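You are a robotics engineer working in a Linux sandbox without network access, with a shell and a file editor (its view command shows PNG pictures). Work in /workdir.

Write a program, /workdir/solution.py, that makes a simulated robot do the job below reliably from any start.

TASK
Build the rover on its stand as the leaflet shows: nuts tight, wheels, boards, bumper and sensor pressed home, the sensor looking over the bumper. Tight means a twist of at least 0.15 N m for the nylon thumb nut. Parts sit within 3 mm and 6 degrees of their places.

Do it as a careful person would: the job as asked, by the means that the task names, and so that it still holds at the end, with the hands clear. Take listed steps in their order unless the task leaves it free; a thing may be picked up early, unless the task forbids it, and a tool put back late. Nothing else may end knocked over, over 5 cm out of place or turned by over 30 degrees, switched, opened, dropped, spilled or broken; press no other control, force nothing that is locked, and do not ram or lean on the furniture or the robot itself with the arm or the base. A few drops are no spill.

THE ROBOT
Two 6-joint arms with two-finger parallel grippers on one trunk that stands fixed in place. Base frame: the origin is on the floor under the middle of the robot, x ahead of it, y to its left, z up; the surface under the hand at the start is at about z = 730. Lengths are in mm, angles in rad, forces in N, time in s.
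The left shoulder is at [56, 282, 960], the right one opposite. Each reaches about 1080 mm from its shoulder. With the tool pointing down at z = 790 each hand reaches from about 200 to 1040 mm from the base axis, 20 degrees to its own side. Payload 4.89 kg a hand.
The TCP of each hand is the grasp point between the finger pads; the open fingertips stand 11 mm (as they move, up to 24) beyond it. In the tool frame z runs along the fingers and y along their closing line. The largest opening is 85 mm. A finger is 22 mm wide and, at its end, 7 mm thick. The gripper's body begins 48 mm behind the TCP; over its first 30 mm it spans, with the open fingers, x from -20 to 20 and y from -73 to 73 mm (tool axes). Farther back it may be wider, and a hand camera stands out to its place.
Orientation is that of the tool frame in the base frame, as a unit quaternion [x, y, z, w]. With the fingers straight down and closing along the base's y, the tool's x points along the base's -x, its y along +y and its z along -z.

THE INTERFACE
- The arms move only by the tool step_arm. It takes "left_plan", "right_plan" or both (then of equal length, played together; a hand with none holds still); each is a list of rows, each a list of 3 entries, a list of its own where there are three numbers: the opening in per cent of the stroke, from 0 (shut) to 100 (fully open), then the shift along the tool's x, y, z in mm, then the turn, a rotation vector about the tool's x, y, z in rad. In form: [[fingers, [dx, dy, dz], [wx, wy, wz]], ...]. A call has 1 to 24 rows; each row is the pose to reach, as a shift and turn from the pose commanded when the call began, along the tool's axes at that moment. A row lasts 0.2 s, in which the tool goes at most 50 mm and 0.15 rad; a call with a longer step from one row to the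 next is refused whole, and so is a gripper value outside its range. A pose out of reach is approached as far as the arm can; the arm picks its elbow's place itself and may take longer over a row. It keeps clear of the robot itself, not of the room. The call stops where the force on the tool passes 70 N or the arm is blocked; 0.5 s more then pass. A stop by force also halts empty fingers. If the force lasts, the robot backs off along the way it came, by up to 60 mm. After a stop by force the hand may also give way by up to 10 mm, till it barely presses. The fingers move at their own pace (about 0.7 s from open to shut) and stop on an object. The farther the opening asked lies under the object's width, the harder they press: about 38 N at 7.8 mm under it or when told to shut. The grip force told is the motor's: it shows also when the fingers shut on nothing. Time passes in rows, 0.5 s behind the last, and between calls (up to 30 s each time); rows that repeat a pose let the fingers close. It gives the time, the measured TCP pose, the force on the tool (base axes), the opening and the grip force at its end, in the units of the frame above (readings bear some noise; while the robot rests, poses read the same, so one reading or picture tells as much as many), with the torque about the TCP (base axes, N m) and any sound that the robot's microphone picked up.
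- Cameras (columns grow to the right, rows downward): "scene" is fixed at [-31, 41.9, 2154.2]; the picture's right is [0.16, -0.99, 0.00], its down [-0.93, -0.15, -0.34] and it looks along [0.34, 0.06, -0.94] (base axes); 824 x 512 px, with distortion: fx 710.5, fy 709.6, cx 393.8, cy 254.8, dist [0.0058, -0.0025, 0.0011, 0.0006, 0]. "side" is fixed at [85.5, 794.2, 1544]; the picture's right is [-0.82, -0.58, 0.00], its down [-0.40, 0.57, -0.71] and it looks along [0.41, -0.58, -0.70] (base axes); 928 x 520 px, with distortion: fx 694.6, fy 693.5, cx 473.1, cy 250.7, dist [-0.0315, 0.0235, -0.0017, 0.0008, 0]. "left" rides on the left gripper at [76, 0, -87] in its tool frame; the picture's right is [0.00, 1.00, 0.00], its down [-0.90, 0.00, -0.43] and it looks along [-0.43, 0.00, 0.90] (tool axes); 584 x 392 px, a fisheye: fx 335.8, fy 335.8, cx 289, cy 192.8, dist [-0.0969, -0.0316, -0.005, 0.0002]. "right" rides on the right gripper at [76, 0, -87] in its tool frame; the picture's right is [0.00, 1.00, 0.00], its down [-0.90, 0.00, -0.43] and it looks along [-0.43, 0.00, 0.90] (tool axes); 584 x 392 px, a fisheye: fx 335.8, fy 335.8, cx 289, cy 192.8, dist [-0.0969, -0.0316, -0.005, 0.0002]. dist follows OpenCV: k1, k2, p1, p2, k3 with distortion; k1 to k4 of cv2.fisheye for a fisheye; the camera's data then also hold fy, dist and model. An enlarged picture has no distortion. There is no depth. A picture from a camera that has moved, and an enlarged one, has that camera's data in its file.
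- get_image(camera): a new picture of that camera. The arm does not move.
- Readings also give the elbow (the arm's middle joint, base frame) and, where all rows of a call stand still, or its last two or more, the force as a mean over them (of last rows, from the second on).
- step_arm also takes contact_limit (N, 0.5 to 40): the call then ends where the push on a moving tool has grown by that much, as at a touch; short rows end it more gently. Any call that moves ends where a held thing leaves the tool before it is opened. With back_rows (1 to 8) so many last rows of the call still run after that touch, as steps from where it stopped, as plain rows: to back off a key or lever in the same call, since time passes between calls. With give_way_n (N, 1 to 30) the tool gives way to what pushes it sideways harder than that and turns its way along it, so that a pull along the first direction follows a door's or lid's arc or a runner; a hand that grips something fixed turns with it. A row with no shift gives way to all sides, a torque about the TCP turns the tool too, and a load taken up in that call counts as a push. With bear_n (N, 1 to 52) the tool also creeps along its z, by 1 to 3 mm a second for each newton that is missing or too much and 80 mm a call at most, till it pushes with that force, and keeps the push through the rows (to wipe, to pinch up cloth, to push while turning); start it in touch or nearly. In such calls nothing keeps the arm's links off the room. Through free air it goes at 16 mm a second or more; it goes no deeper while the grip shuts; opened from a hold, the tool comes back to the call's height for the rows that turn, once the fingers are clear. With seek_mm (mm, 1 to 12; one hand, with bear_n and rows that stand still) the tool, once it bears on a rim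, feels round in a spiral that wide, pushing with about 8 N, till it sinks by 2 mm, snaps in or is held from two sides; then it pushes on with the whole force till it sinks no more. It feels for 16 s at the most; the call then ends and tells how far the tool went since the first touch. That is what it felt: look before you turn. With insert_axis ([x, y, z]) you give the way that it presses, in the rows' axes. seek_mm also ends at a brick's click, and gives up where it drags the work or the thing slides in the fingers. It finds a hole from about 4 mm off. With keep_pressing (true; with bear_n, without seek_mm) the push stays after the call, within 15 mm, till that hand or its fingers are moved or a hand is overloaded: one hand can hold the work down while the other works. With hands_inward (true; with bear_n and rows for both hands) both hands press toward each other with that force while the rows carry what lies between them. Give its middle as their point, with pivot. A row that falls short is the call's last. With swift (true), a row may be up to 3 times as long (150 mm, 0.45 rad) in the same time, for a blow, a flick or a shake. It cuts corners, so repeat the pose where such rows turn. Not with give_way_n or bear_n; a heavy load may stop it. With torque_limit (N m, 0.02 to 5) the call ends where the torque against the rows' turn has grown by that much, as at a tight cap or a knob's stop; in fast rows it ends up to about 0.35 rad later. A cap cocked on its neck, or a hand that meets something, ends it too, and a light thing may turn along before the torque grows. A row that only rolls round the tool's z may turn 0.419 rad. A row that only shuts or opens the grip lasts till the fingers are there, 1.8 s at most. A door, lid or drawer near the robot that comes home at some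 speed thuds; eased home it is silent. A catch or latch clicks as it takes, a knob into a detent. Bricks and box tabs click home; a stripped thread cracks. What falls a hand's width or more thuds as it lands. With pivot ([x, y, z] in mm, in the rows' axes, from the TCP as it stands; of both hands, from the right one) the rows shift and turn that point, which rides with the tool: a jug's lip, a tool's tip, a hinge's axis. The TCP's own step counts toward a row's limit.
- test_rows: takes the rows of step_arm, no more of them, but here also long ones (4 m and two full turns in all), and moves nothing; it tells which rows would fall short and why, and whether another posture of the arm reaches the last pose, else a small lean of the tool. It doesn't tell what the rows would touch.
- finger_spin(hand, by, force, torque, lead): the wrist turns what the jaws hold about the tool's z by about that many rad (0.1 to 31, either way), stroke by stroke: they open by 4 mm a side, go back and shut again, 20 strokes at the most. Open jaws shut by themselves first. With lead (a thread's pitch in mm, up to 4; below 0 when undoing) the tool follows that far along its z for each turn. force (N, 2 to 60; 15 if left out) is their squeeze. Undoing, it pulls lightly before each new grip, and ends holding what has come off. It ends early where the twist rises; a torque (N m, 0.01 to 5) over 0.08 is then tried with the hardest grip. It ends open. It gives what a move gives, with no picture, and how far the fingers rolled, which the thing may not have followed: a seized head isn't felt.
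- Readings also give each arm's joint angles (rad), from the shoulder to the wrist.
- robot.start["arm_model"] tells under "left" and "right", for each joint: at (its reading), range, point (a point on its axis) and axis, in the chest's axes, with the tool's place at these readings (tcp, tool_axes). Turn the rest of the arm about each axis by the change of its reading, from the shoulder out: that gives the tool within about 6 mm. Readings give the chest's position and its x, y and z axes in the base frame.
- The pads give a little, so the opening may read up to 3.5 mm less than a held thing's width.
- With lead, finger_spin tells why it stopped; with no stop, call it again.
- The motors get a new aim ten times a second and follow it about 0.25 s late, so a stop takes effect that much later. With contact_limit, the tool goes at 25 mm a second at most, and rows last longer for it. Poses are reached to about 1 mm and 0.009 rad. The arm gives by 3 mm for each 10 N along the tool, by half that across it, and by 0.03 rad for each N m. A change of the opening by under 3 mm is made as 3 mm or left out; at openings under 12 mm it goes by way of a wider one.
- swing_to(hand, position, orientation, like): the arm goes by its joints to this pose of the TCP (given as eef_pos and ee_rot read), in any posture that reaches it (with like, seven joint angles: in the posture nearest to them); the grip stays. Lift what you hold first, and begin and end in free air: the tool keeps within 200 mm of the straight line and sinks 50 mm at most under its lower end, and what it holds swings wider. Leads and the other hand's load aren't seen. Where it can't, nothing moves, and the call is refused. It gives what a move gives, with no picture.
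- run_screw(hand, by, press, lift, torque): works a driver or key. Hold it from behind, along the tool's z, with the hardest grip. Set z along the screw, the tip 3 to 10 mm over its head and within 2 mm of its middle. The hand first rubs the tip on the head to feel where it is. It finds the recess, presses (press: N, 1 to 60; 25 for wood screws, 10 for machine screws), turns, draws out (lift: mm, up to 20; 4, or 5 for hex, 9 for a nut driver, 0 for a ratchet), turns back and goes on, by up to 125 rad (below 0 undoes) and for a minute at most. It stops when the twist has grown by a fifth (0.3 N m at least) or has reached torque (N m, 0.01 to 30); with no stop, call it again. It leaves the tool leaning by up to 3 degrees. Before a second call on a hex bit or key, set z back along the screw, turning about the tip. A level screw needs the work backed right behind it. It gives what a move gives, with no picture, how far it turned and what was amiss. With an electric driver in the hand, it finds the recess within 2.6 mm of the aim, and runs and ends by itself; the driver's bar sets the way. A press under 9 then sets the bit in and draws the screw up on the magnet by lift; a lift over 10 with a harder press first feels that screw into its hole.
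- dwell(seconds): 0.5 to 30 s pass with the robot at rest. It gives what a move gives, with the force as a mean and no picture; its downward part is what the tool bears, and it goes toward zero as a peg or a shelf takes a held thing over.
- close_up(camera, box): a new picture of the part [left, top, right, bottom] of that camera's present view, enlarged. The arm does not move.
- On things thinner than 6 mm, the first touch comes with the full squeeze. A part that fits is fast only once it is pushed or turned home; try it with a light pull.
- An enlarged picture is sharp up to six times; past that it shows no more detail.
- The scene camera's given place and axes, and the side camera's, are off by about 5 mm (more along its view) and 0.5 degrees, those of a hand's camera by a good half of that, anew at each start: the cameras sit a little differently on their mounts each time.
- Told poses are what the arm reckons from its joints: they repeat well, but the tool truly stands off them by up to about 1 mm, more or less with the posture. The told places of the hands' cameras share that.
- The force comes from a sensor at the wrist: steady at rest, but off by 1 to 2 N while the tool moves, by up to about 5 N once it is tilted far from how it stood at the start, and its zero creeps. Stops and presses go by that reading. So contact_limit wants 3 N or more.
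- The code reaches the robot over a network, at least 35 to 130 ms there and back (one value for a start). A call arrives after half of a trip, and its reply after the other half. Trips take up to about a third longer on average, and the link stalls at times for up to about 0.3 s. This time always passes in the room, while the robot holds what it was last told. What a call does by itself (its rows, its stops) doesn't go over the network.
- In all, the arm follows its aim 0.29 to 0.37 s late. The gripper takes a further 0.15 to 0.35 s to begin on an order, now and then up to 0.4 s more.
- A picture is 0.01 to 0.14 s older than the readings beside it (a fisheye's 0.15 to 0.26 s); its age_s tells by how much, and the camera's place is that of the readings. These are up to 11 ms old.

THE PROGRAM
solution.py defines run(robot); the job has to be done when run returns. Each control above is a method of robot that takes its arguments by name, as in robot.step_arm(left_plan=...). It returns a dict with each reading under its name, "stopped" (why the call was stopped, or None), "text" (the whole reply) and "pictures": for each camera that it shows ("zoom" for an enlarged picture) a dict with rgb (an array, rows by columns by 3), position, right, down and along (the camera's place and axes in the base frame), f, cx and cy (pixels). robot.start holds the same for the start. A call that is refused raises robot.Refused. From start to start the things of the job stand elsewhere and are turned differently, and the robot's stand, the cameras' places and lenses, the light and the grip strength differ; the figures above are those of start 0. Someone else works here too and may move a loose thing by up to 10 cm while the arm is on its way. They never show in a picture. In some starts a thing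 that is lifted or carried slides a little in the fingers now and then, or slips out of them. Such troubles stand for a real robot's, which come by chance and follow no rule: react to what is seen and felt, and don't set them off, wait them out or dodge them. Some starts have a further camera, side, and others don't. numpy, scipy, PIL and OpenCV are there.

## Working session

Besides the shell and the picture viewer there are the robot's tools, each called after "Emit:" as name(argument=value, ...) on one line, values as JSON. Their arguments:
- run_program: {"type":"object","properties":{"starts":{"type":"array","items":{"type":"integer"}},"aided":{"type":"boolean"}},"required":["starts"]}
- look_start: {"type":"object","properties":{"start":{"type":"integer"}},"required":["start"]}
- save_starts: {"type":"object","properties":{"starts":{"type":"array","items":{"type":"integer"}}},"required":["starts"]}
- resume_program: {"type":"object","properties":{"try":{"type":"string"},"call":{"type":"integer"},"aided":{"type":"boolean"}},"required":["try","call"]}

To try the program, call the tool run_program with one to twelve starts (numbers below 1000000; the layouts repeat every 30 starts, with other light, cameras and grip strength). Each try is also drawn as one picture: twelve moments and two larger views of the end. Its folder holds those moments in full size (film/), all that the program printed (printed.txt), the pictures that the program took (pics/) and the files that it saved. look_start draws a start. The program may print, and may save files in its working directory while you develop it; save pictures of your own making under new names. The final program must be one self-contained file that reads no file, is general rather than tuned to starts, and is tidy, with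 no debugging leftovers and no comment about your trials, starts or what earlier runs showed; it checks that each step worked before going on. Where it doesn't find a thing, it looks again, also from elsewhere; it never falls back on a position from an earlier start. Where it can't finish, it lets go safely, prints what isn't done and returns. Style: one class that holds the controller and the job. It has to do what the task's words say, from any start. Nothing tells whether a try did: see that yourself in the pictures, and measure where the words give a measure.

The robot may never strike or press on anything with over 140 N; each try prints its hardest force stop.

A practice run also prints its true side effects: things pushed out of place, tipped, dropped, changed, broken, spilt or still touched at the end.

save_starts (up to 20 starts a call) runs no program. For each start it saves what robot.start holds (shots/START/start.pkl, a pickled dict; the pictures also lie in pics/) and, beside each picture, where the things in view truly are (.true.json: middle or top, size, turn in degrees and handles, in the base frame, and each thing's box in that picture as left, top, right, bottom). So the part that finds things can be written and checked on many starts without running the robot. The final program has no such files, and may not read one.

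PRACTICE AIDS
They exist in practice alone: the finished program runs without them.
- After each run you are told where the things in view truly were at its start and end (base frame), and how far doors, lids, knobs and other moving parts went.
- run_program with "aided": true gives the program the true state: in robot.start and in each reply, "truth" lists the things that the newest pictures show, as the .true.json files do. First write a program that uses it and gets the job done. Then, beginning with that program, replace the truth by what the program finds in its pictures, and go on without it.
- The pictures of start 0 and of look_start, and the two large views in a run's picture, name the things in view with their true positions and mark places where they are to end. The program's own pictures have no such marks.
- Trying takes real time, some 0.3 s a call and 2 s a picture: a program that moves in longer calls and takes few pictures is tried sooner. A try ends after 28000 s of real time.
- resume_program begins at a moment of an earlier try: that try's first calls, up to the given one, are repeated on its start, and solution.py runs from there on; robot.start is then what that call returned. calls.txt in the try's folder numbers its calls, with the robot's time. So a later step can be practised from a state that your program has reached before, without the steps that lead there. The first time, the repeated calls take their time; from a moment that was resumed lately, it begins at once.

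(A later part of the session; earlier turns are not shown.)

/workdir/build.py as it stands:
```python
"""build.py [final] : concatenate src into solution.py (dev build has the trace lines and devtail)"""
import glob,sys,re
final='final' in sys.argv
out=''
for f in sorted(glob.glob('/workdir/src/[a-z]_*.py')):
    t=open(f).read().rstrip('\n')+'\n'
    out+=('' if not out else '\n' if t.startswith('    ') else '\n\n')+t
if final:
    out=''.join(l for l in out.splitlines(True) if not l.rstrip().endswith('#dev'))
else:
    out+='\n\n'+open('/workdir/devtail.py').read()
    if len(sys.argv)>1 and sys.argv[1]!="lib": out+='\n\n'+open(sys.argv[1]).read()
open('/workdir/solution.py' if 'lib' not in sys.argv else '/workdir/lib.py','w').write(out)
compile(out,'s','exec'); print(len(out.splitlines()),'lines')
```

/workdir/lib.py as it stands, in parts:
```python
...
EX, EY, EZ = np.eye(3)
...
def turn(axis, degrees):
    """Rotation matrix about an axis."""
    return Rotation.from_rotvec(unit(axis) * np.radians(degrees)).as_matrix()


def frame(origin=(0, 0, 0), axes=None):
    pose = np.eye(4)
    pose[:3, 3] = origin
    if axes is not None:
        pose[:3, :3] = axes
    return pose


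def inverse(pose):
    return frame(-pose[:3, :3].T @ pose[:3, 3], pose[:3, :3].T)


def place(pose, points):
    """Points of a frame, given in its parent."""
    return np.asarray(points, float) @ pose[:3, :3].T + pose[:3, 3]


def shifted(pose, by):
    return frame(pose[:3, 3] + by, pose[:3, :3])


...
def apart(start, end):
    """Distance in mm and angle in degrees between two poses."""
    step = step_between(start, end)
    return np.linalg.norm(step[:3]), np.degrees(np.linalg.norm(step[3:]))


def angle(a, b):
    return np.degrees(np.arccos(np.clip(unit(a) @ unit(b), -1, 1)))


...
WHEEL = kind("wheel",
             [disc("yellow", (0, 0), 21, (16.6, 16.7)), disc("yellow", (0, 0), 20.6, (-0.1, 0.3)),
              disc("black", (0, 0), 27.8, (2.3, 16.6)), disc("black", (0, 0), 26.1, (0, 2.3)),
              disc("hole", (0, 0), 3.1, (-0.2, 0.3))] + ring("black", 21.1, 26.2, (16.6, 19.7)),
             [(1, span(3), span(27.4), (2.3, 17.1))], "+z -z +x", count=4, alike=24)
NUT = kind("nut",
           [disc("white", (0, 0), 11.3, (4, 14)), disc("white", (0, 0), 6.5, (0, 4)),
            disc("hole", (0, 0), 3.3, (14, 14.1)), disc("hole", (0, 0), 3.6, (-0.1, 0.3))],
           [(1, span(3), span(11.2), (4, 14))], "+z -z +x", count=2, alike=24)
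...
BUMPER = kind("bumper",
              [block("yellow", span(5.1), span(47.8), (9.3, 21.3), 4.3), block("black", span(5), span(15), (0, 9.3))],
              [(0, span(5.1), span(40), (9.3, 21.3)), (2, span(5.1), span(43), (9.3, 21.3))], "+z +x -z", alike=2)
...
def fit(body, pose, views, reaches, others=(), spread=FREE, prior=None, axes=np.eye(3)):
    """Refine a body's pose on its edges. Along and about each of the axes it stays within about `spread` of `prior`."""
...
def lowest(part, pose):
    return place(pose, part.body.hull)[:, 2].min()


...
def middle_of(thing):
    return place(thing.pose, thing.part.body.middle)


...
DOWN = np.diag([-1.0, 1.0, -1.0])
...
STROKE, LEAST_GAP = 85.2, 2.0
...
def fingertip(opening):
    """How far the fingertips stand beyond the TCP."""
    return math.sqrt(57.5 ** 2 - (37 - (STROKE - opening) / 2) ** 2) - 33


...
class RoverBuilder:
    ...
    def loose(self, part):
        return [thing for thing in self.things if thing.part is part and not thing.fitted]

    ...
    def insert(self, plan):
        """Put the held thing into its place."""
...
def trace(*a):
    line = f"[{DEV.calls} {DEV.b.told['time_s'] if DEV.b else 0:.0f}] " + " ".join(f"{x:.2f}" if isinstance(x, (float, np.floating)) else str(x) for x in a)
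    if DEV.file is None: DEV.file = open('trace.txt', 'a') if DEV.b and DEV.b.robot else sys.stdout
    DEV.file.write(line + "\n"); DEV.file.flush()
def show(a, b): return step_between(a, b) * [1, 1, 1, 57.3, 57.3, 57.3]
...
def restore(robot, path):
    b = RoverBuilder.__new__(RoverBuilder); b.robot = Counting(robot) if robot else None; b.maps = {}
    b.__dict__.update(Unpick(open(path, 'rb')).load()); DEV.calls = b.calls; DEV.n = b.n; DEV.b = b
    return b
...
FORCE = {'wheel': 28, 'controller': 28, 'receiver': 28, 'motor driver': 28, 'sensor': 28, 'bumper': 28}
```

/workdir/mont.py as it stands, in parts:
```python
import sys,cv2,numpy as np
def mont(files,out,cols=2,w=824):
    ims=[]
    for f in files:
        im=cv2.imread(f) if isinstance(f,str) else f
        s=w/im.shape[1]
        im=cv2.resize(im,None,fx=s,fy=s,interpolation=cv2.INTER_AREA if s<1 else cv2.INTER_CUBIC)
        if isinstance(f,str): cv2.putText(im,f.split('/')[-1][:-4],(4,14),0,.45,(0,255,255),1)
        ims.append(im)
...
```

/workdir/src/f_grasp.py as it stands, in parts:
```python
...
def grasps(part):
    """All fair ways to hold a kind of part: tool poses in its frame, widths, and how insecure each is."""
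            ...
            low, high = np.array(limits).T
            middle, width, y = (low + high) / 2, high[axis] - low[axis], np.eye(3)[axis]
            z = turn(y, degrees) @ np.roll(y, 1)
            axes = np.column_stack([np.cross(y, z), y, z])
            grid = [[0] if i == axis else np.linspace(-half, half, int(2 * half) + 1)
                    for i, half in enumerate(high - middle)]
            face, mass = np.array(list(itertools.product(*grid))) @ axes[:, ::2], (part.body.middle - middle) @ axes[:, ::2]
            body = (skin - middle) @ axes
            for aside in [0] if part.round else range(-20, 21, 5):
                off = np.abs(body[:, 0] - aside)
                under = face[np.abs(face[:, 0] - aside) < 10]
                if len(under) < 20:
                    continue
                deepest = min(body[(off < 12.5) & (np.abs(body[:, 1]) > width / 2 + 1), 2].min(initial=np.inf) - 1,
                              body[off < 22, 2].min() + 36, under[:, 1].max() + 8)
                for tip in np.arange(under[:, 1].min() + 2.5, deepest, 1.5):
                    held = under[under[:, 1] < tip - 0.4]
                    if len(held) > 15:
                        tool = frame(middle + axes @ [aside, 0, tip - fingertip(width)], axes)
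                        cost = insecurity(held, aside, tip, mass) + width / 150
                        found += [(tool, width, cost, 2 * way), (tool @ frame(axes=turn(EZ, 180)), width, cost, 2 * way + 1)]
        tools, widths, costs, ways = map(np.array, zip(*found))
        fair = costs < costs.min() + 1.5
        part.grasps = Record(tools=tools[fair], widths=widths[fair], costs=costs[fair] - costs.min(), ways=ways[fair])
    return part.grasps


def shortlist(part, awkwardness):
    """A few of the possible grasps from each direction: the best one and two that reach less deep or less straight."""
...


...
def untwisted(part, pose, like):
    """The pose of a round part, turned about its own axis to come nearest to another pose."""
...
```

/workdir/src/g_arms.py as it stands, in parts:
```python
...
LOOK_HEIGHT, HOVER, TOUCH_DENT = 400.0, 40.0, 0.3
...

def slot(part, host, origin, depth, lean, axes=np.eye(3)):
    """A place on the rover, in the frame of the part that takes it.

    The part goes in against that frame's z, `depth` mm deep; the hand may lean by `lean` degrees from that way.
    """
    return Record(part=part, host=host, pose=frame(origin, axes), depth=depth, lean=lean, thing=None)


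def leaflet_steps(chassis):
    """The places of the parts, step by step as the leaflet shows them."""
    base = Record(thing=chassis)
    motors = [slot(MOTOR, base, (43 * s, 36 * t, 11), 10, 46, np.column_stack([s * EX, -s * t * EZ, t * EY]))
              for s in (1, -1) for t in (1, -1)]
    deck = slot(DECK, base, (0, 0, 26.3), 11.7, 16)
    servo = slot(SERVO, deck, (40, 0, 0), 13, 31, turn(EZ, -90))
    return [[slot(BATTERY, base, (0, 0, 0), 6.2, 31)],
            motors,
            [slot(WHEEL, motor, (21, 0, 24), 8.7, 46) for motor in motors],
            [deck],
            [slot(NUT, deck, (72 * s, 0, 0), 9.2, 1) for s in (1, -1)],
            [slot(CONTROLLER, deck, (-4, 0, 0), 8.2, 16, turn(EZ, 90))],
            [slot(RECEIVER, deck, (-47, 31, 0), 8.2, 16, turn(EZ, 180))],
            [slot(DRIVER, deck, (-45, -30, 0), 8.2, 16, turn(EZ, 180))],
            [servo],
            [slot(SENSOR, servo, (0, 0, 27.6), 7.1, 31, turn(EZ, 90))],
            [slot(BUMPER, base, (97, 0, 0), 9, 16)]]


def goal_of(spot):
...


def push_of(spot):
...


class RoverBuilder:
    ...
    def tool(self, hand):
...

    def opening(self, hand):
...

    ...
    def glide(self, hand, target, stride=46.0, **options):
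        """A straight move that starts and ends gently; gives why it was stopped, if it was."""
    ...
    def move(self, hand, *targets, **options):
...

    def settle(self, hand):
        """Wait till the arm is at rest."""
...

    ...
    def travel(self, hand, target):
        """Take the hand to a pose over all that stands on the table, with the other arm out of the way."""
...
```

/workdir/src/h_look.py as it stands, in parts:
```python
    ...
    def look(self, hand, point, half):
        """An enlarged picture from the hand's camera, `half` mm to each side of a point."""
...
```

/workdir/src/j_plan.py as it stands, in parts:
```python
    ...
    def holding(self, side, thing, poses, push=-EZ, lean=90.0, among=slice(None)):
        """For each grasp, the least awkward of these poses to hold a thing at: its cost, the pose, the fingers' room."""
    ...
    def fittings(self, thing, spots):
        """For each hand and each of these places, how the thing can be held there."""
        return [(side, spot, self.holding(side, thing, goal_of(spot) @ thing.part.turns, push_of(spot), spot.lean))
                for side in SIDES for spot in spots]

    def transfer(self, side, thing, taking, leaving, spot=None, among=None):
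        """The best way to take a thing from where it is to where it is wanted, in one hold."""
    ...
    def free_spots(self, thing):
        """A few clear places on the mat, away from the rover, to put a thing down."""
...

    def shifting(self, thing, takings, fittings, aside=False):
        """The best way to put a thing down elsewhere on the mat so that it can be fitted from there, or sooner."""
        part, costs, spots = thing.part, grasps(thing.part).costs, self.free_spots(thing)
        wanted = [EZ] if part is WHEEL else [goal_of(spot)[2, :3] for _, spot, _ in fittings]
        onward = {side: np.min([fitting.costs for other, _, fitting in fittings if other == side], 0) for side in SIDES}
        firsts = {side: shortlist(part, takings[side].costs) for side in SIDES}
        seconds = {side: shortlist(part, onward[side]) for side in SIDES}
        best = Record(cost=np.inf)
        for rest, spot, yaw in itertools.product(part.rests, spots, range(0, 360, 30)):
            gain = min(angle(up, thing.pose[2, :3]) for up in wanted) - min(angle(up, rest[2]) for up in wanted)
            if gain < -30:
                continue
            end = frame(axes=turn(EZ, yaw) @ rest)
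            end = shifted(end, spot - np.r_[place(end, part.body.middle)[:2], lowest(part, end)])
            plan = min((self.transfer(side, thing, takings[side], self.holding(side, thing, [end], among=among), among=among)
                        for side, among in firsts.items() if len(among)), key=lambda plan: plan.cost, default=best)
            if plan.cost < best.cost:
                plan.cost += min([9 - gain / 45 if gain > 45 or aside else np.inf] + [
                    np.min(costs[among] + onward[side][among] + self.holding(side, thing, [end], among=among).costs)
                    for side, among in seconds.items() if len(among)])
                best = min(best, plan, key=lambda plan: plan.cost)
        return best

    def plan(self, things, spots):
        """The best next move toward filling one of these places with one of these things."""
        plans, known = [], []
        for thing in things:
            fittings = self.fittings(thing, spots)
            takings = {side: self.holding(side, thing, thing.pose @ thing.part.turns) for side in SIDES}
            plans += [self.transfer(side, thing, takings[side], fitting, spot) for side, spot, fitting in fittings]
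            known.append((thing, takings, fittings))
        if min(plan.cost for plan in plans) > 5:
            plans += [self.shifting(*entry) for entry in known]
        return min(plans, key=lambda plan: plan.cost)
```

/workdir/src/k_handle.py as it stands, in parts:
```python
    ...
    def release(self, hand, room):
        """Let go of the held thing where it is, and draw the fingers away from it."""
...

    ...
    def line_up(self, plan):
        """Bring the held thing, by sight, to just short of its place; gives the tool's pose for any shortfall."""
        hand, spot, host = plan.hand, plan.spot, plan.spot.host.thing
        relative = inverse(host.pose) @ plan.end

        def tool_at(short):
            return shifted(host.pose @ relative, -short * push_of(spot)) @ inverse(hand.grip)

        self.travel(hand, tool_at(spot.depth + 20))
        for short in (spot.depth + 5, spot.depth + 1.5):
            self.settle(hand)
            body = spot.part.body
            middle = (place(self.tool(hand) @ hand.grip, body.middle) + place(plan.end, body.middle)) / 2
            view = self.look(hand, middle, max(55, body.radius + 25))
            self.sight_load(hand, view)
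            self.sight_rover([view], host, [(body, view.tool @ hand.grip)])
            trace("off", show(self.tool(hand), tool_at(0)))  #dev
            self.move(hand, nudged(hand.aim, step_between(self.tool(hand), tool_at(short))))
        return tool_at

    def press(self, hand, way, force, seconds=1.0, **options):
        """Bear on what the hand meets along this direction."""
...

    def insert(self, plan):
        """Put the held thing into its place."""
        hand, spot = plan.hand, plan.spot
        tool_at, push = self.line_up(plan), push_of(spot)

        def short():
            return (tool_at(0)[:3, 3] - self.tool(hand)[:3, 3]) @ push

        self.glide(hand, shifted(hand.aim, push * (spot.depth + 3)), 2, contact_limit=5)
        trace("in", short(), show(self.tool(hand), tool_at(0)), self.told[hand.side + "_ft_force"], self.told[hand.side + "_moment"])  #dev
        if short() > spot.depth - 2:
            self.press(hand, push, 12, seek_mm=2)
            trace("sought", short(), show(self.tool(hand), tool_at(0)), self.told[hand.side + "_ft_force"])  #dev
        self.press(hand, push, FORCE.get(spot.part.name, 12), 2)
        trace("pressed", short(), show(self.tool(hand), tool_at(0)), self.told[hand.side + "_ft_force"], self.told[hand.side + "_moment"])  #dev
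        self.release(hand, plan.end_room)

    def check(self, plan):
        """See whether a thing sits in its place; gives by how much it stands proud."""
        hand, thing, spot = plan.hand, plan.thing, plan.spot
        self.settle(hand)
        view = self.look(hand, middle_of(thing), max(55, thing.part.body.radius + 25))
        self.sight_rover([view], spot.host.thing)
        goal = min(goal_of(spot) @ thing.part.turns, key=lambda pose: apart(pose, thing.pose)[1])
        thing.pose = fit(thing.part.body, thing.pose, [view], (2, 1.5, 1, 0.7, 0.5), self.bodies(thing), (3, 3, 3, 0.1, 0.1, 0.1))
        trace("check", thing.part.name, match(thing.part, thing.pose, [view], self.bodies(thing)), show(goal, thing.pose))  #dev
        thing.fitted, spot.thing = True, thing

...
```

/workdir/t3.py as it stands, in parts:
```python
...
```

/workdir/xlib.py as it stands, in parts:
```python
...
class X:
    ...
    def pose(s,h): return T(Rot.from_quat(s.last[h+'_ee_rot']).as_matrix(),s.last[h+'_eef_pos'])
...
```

```bash
cd /workdir; cat > /tmp/a.py <<'E'
import sys; sys.path.insert(0,'/workdir')
from sv import *
b=restore(None,sorted(glob.glob(f'runs/011_start12/ck/*.pkl'))[-1])
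print([(t.part.name,round(t.match,2)) for t in b.things])
t=b.loose(NUT)[1]; print(t.pose)
g=grasps(NUT)
tk=b.holding('left',t,t.pose@NUT.turns)
sp=b.free_spots(t)[0]
lv=b.holding('left',t,[frame(sp)])
for w in np.unique(g.ways):
    m=g.ways==w; print(w,g.tools[m][0][:3,2],np.isfinite(tk.costs[m])*1,np.isfinite(lv.costs[m])*1,g.costs[m])
E
python3 /tmp/a.py | head -60
```

```text
[('chassis', 0.0), ('bumper', np.float64(0.94)), ('deck', np.float64(0.83)), ('wheel', np.float64(0.74)), ('wheel', np.float64(0.73)), ('wheel', np.float64(0.59)), ('controller', np.float64(0.83)), ('motor driver', np.float64(0.67)), ('wheel', np.float64(0.78)), ('sensor', np.float64(0.66)), ('receiver', np.float64(0.78)), ('battery', np.float64(0.81)), ('motor', np.float64(0.67)), ('motor', np.float64(0.69)), ('nut', np.float64(0.66)), ('servo', np.float64(0.54)), ('motor', np.float64(0.6)), ('nut', np.float64(0.51)), ('motor', np.float64(0.65))]
[[  0.01  -0.02   1.   825.24]
 [ -0.31   0.95   0.02 211.34]
 [ -0.95  -0.31   0.   741.74]
 [  0.     0.     0.     1.  ]]
0 [0. 0. 1.] [0 0 0 0 0 0 0 0 0 0] [0 0 0 0 0 0 0 0 0 0] [1.3  0.7  0.34 0.15 0.07 0.   0.   0.   0.   0.  ]
1 [0. 0. 1.] [0 0 0 0 0 0 0 0 0 0] [0 0 0 0 0 0 0 0 0 0] [1.3  0.7  0.34 0.15 0.07 0.   0.   0.   0.   0.  ]
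2 [0.26 0.   0.97] [0 0 0 0 0 0 0 0 0 0 0] [0 0 0 0 0 0 0 0 0 0 0] [1.44 0.86 0.42 0.25 0.12 0.02 0.01 0.01 0.01 0.01 0.01]
3 [0.26 0.   0.97] [0 0 0 0 0 0 0 0 0 0 0] [0 0 0 0 0 0 0 0 0 0 0] [1.44 0.86 0.42 0.25 0.12 0.02 0.01 0.01 0.01 0.01 0.01]
4 [0.5  0.   0.87] [0 0 0 0 0 0 0 0 0 0] [0 0 0 0 0 0 0 0 0 0] [0.94 0.44 0.26 0.12 0.05 0.03 0.03 0.03 0.03 0.03]
5 [0.5  0.   0.87] [0 0 0 0 0 0 0 0 0 0] [0 0 0 0 0 0 0 0 0 0] [0.94 0.44 0.26 0.12 0.05 0.03 0.03 0.03 0.03 0.03]
6 [0.71 0.   0.71] [0 0 0 0 0 0 0 0 0 0] [0 0 0 0 0 0 0 0 0 0] [0.87 0.37 0.2  0.11 0.06 0.04 0.04 0.04 0.04 0.04]
7 [0.71 0.   0.71] [0 0 0 0 0 0 0 0 0 0] [0 0 0 0 0 0 0 0 0 0] [0.87 0.37 0.2  0.11 0.06 0.04 0.04 0.04 0.04 0.04]
8 [0.87 0.   0.5 ] [1 1 1 1 1 0 0 0 0] [0 0 0 0 0 0 0 0 0] [0.74 0.27 0.15 0.08 0.06 0.06 0.06 0.06 0.06]
9 [0.87 0.   0.5 ] [1 0 0 0 0 0 0 0 0] [0 0 0 0 0 0 0 0 0] [0.74 0.27 0.15 0.08 0.06 0.06 0.06 0.06 0.06]
10 [0.97 0.   0.26] [1 1 1 1 1 1 0 0 0] [0 0 0 0 0 0 0 0 0] [1.15 0.59 0.17 0.09 0.07 0.07 0.07 0.07 0.07]
11 [0.97 0.   0.26] [0 0 0 0 0 0 0 0 0] [0 0 0 0 0 0 0 0 0] [1.15 0.59 0.17 0.09 0.07 0.07 0.07 0.07 0.07]
12 [1. 0. 0.] [1 1 1 1 1 1 0] [0 0 0 0 0 0 0] [0.97 0.41 0.07 0.07 0.07 0.07 0.07]
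13 [1. 0. 0.] [1 1 1 1 0 0 0] [0 0 0 0 0 0 0] [0.97 0.41 0.07 0.07 0.07 0.07 0.07]
14 [ 0.97  0.   -0.26] [1 1 1 1 1 1 0 0 0] [0 0 0 0 0 0 0 0 0] [1.18 0.62 0.2  0.1  0.07 0.07 0.07 0.07 0.07]
15 [ 0.97  0.   -0.26] [1 1 1 1 0 0 0 0 0] [0 0 0 0 0 0 0 0 0] [1.18 0.62 0.2  0.1  0.07 0.07 0.07 0.07 0.07]
16 [ 0.87  0.   -0.5 ] [0 0 0 0 0 0 0 0 0] [0 0 0 0 0 0 0 0 0] [0.82 0.32 0.17 0.09 0.06 0.06 0.06 0.06 0.06]
17 [ 0.87  0.   -0.5 ] [0 0 0 0 0 0 0 0 0] [0 0 0 0 0 0 0 0 0] [0.82 0.32 0.17 0.09 0.06 0.06 0.06 0.06 0.06]
18 [ 0.71  0.   -0.71] [0 0 0 0 0 0 0 0 0 0] [1 1 1 0 0 0 0 0 0 0] [1.   0.46 0.24 0.12 0.06 0.04 0.04 0.04 0.04 0.04]
19 [ 0.71  0.   -0.71] [0 0 0 0 0 0 0 0 0 0] [1 1 1 0 0 0 0 0 0 0] [1.   0.46 0.24 0.12 0.06 0.04 0.04 0.04 0.04 0.04]
20 [ 0.5   0.   -0.87] [0 0 0 0 0 0 0 0 0 0] [1 1 1 1 0 0 0 0 0 0] [1.05 0.54 0.31 0.14 0.05 0.03 0.03 0.03 0.03 0.03]
21 [ 0.5   0.   -0.87] [0 0 0 0 0 0 0 0 0 0] [1 1 1 1 0 0 0 0 0 0] [1.05 0.54 0.31 0.14 0.05 0.03 0.03 0.03 0.03 0.03]
22 [ 0.26  0.   -0.97] [0 0 0 0 0 0 0 0 0 0] [1 1 1 1 1 0 0 0 0 0] [0.93 0.49 0.29 0.14 0.02 0.01 0.01 0.01 0.01 0.01]
23 [ 0.26  0.   -0.97] [0 0 0 0 0 0 0 0 0 0] [1 1 1 1 1 0 0 0 0 0] [0.93 0.49 0.29 0.14 0.02 0.01 0.01 0.01 0.01 0.01]
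24 [ 0.  0. -1.] [0 0 0 0 0 0 0 0 0 0] [1 1 1 1 1 1 0 0 0 0] [1.36 0.76 0.4  0.18 0.09 0.   0.   0.   0.   0.  ]
25 [ 0.  0. -1.] [0 0 0 0 0 0 0 0 0 0] [1 1 1 1 1 1 0 0 0 0] [1.36 0.76 0.4  0.18 0.09 0.   0.   0.   0.   0.  ]
26 [-0.26  0.   -0.97] [0 0 0 0 0 0 0 0 0 0] [1 1 1 1 1 0 0 0 0 0] [0.93 0.49 0.29 0.14 0.02 0.01 0.01 0.01 0.01 0.01]
27 [-0.26  0.   -0.97] [0 0 0 0 0 0 0 0 0 0] [0 0 0 0 0 0 0 0 0 0] [0.93 0.49 0.29 0.14 0.02 0.01 0.01 0.01 0.01 0.01]
28 [-0.5   0.   -0.87] [0 0 0 0 0 0 0 0 0 0] [1 1 1 1 0 0 0 0 0 0] [1.05 0.54 0.31 0.14 0.05 0.03 0.03 0.03 0.03 0.03]
29 [-0.5   0.   -0.87] [0 0 0 0 0 0 0 0 0 0] [0 0 0 0 0 0 0 0 0 0] [1.05 0.54 0.31 0.14 0.05 0.03 0.03 0.03 0.03 0.03]
30 [-0.71  0.   -0.71] [0 0 0 0 0 0 0 0 0 0] [1 1 1 0 0 0 0 0 0 0] [1.   0.46 0.24 0.12 0.06 0.04 0.04 0.04 0.04 0.04]
31 [-0.71  0.   -0.71] [0 0 0 0 0 0 0 0 0 0] [0 0 0 0 0 0 0 0 0 0] [1.   0.46 0.24 0.12 0.06 0.04 0.04 0.04 0.04 0.04]
32 [-0.87  0.   -0.5 ] [0 0 0 0 0 0 0 0 0] [1 0 0 0 0 0 0 0 0] [0.82 0.32 0.17 0.09 0.06 0.06 0.06 0.06 0.06]
33 [-0.87  0.   -0.5 ] [0 0 0 0 0 0 0 0 0] [0 0 0 0 0 0 0 0 0] [0.82 0.32 0.17 0.09 0.06 0.06 0.06 0.06 0.06]
34 [-0.97  0.   -0.26] [1 1 1 1 0 0 0 0 0] [0 0 0 0 0 0 0 0 0] [1.18 0.62 0.2  0.1  0.07 0.07 0.07 0.07 0.07]
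35 [-0.97  0.   -0.26] [1 1 1 1 1 1 0 0 0] [0 0 0 0 0 0 0 0 0] [1.18 0.62 0.2  0.1  0.07 0.07 0.07 0.07 0.07]
36 [-1.  0. -0.] [1 1 1 1 0 0 0] [0 0 0 0 0 0 0] [0.97 0.41 0.07 0.07 0.07 0.07 0.07]
37 [-1.  0. -0.] [1 1 1 1 1 1 0] [0 0 0 0 0 0 0] [0.97 0.41 0.07 0.07 0.07 0.07 0.07]
38 [-0.97  0.    0.26] [0 0 0 0 0 0 0 0 0] [0 0 0 0 0 0 0 0 0] [1.15 0.59 0.17 0.09 0.07 0.07 0.07 0.07 0.07]
39 [-0.97  0.    0.26] [1 1 1 1 1 1 0 0 0] [0 0 0 0 0 0 0 0 0] [1.15 0.59 0.17 0.09 0.07 0.07 0.07 0.07 0.07]
40 [-0.87  0.    0.5 ] [1 0 0 0 0 0 0 0 0] [0 0 0 0 0 0 0 0 0] [0.74 0.27 0.15 0.08 0.06 0.06 0.06 0.06 0.06]
41 [-0.87  0.    0.5 ] [1 1 1 1 1 0 0 0 0] [0 0 0 0 0 0 0 0 0] [0.74 0.27 0.15 0.08 0.06 0.06 0.06 0.06 0.06]
42 [-0.71  0.    0.71] [0 0 0 0 0 0 0 0 0 0] [0 0 0 0 0 0 0 0 0 0] [0.87 0.37 0.2  0.11 0.06 0.04 0.04 0.04 0.04 0.04]
43 [-0.71  0.    0.71] [0 0 0 0 0 0 0 0 0 0] [0 0 0 0 0 0 0 0 0 0] [0.87 0.37 0.2  0.11 0.06 0.04 0.04 0.04 0.04 0.04]
44 [-0.5   0.    0.87] [0 0 0 0 0 0 0 0 0 0] [0 0 0 0 0 0 0 0 0 0] [0.94 0.44 0.26 0.12 0.05 0.03 0.03 0.03 0.03 0.03]
45 [-0.5   0.    0.87] [0 0 0 0 0 0 0 0 0 0] [0 0 0 0 0 0 0 0 0 0] [0.94 0.44 0.26 0.12 0.05 0.03 0.03 0.03 0.03 0.03]
46 [-0.26  0.    0.97] [0 0 0 0 0 0 0 0 0 0 0] [0 0 0 0 0 0 0 0 0 0 0] [1.44 0.86 0.42 0.25 0.12 0.02 0.01 0.01 0.01 0.01 0.01]
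47 [-0.26  0.    0.97] [0 0 0 0 0 0 0 0 0 0 0] [0 0 0 0 0 0 0 0 0 0 0] [1.44 0.86 0.42 0.25 0.12 0.02 0.01 0.01 0.01 0.01 0.01]
```

```bash
cd /workdir; python3 - <<'E'
s=open('src/j_plan.py').read()
a=s.index('    def shifting'); b=s.index('    def plan(')
s=s[:a]+'''    def shifting(self, thing, takings, fittings):
        """The best way to put a thing down elsewhere on the mat, with an eye to the holds that have to follow."""
        part, costs = thing.part, grasps(thing.part).costs
        ends = [frame(axes=turn(EZ, yaw) @ rest) for rest in part.rests for yaw in range(0, 360, 30)]
        ends = [shifted(end, spot - np.r_[place(end, part.body.middle)[:2], lowest(part, end)])
                for spot in self.free_spots(thing) for end in ends]
        wanted = [EZ] if part is WHEEL else [goal_of(spot)[2, :3] for _, spot, _ in fittings]
        ready = [end for end in ends if min(angle(up, end[2, :3]) for up in wanted) < 10][:24:3]
        firsts, seconds = {}, []
        for side in SIDES if ready else ():
            firsts[side] = shortlist(part, takings[side].costs)
            for onward in (np.min([fitting.costs for other, _, fitting in fittings if other == side], 0),
                           self.holding(side, thing, ready).costs + 6):
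                among = shortlist(part, onward)
                seconds.append((side, among, (costs + onward)[among]))
        best = Record(cost=np.inf)
        for end in ends:
            plan = min((self.transfer(side, thing, takings[side], self.holding(side, thing, [end], among=among), among=among)
                        for side, among in firsts.items() if len(among)), key=lambda plan: plan.cost, default=best)
            if plan.cost < best.cost:
                later = 20.0
                for side, among, onward in seconds:
                    if onward.min(initial=np.inf) < min(later, best.cost - plan.cost):
                        later = min(later, np.min(onward + self.holding(side, thing, [end], among=among).costs))
                plan.cost += later
                best = min(best, plan, key=lambda plan: plan.cost)
        return best

'''+s[b:]
s=s.replace('''        return [(side, spot, self.holding(side, thing, goal_of(spot) @ thing.part.turns, push_of(spot), spot.lean))
                for side in SIDES for spot in spots]''','''        return [(side, spot, self.holding(side, thing, shifted(goal_of(spot), -spot.early * push_of(spot)) @ thing.part.turns,
                                          push_of(spot), spot.lean)) for side in SIDES for spot in spots]''')
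s=s.replace("if min(plan.cost for plan in plans) > 5:","if min(plan.cost for plan in plans) > 5.5:")
open('src/j_plan.py','w').write(s)
s=open('src/f_grasp.py').read()
s=s.replace('range(-20, 21, 5)','(0, -5, 5, -10, 10, -17, 17, -25, 25)').replace('fair = costs < costs.min() + 1.5','fair = costs < costs.min() + (3.5 if part is BUMPER else 1.5)')
open('src/f_grasp.py','w').write(s)
s=open('src/g_arms.py').read()
s=s.replace('def slot(part, host, origin, depth, lean, axes=np.eye(3)):','def slot(part, host, origin, depth, lean, axes=np.eye(3), early=0.0):')
s=s.replace('lean=lean, thing=None)','lean=lean, early=early, thing=None)').replace('''from that way.
''','''from that way.
    Where the fingers can't follow all the way, they let go `early` mm before it is home.
''').replace('(97, 0, 0), 9, 16)','(97, 0, 0), 9, 31, early=9.2)')
open('src/g_arms.py','w').write(s)
s=open('src/k_handle.py').read()
s=s.replace('relative = inverse(host.pose) @ plan.end','relative = inverse(host.pose) @ shifted(plan.end, spot.early * push_of(spot))')
a=s.index('        self.glide(hand, shifted(hand.aim, push * (spot.depth + 3))'); b=s.index('    def check(')
s=s[:a]+'''        self.glide(hand, shifted(hand.aim, push * (spot.depth + 3)), 1 if spot.early else 2, contact_limit=3 if spot.early else 5)
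        trace("in", short(), show(self.tool(hand), tool_at(0)), self.told[hand.side + "_ft_force"], self.told[hand.side + "_moment"])  #dev
        if spot.part is NUT:
            self.press(hand, push, 5)
            trace("on", short(), show(self.tool(hand), tool_at(0)), self.told[hand.side + "_ft_force"])  #dev
            for _ in range(5):
                reply = self.robot.finger_spin(hand=hand.side, by=12.5, torque=0.25, lead=1.0)
                self.told.update(reply)
                hand.aim = self.tool(hand)
                hand.fingers = 100 * self.opening(hand) / STROKE
                self.settle(hand)
                view = self.look(hand, place(goal_of(spot), (0, 0, 8)), 40)
                pose = fit(NUT.body, self.tool(hand) @ hand.grip, [view], (3, 2, 1, .7, .5), (), (.3, .3, 5, .01, .01, .01))
                trace("spun", short(), show(goal_of(spot), untwisted(NUT, pose, goal_of(spot))), reply["text"][-300:].replace("\\n", ";") if _ == 0 else "", reply["stopped"])  #dev
                if reply["stopped"]:
                    break
        elif not spot.early:
            if short() > spot.depth - 2:
                self.press(hand, push, 12, seek_mm=2)
                trace("sought", short(), show(self.tool(hand), tool_at(0)), self.told[hand.side + "_ft_force"])  #dev
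            for force in ((12, 20, 28) if spot.part.name in FORCE else (10,)):
                self.press(hand, push, force, 2)
                trace("pressed", short(), show(self.tool(hand), tool_at(0)), self.told[hand.side + "_ft_force"], self.told[hand.side + "_moment"])  #dev
        self.release(hand, plan.end_room)
        if spot.early:
            self.settle(hand); self.look(hand, middle_of(plan.thing), 60)  #dev
            tips = goal_of(spot) @ frame((2, 0, 21.3 + fingertip(0)), turn(EZ, 180) @ DOWN)
            tips = min((tips, tips @ frame(axes=turn(EZ, 180))), key=lambda pose: apart(pose, frame(axes=DOWN))[1])
            hand.fingers = 0.0
            self.travel(hand, shifted(tips, 30 * EZ))
            self.move(hand, shifted(tips, 13 * EZ))
            self.glide(hand, tips, 2, contact_limit=5)
            for force in (12, 20, 28):
                self.press(hand, push, force, 2)
                trace("poked", show(self.tool(hand), tips), self.told[hand.side + "_ft_force"])  #dev
            self.move(hand, shifted(hand.aim, HOVER * EZ))
            plan.thing.pose = goal_of(spot)

'''+s[b:]
open('src/k_handle.py','w').write(s)
E
python3 build.py lib; sed -i 's/^    b=restore.*/    b=restore(None,sorted(glob.glob(f"runs\/{k}\/ck\/*.pkl"))[0])/' t3.py; python3 t3.py 011_start12 | tail -15; ls runs/011_start12/ck runs/011_start1/ck
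```

```text
1709 lines
Still running in the background as job /tmp/bash_jobs.1000/9a84eddd76e1 (pid 3363).
```

```bash
kill -- -$(cat /tmp/bash_jobs.1000/9a84eddd76e1/pid); sleep 1; ps aux | grep python | head; cd /workdir; ls; wc -l src/*; cat t3.py
```

```text
agent     3368  101  0.0      0     0 ?        Z    09:40  10:29 [python3.13] <defunct>
agent     3395  0.0  0.0   4320  2680 ?        S    09:50   0:00 grep python
P_chassis.pkl
P_deck.pkl
__pycache__
boot.py
build.py
colours.pkl
core.py
devfit.py
devmodels.py
devtail.py
devtruth.py
dv.py
he0.pkl
he1.pkl
lib.py
mont.py
pics
runs
shots
solution.py
src
start0
survey0.py
sv.py
t1.py
t2.py
t3.py
v
x1.py
x2.py
xlib.py
  177 src/a_geom.py
  118 src/b_parts.py
  167 src/c_edges.py
  246 src/d_find.py
  104 src/e_arm.py
  113 src/f_grasp.py
  158 src/g_arms.py
  122 src/h_look.py
  164 src/i_scan.py
   85 src/j_plan.py
  190 src/k_handle.py
 1644 total
import sys,time,glob
exec(open('/workdir/lib.py').read())
for k in sys.argv[1:]:
    b=restore(None,sorted(glob.glob(f"runs/{k}/ck/*.pkl"))[0])
    print('---',k)
    for spots in leaflet_steps(b.things[0]):
        part=spots[0].part
        while any(s.thing is None for s in spots):
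            op=[s for s in spots if s.thing is None]
            if not b.loose(part): print('no',part.name); t=thing_at(part,goal_of(op[0])); t.fitted=True; op[0].thing=t; b.things.append(t); continue
            t0=time.time(); plan=b.plan(b.loose(part),op)
            if not np.isfinite(plan.cost): print('FAIL',part.name,f'{time.time()-t0:.1f}s'); t=b.loose(part)[0]; t.pose=goal_of(op[0]); t.fitted=True; op[0].thing=t; continue
            t=plan.thing
            print(part.name,plan.hand.side,f'{time.time()-t0:.1f}s cost {plan.cost:.1f} w{plan.width:.0f} rooms',plan.room,plan.end_room,'spot' if plan.spot else 'SHIFT','z',(plan.start@plan.grasp)[:3,2],(plan.end@plan.grasp)[:3,2],'tip',place(plan.grasp,(0,0,fingertip(plan.width))))
            t.pose=plan.end
            if plan.spot: t.fitted=True; plan.spot.thing=t
```

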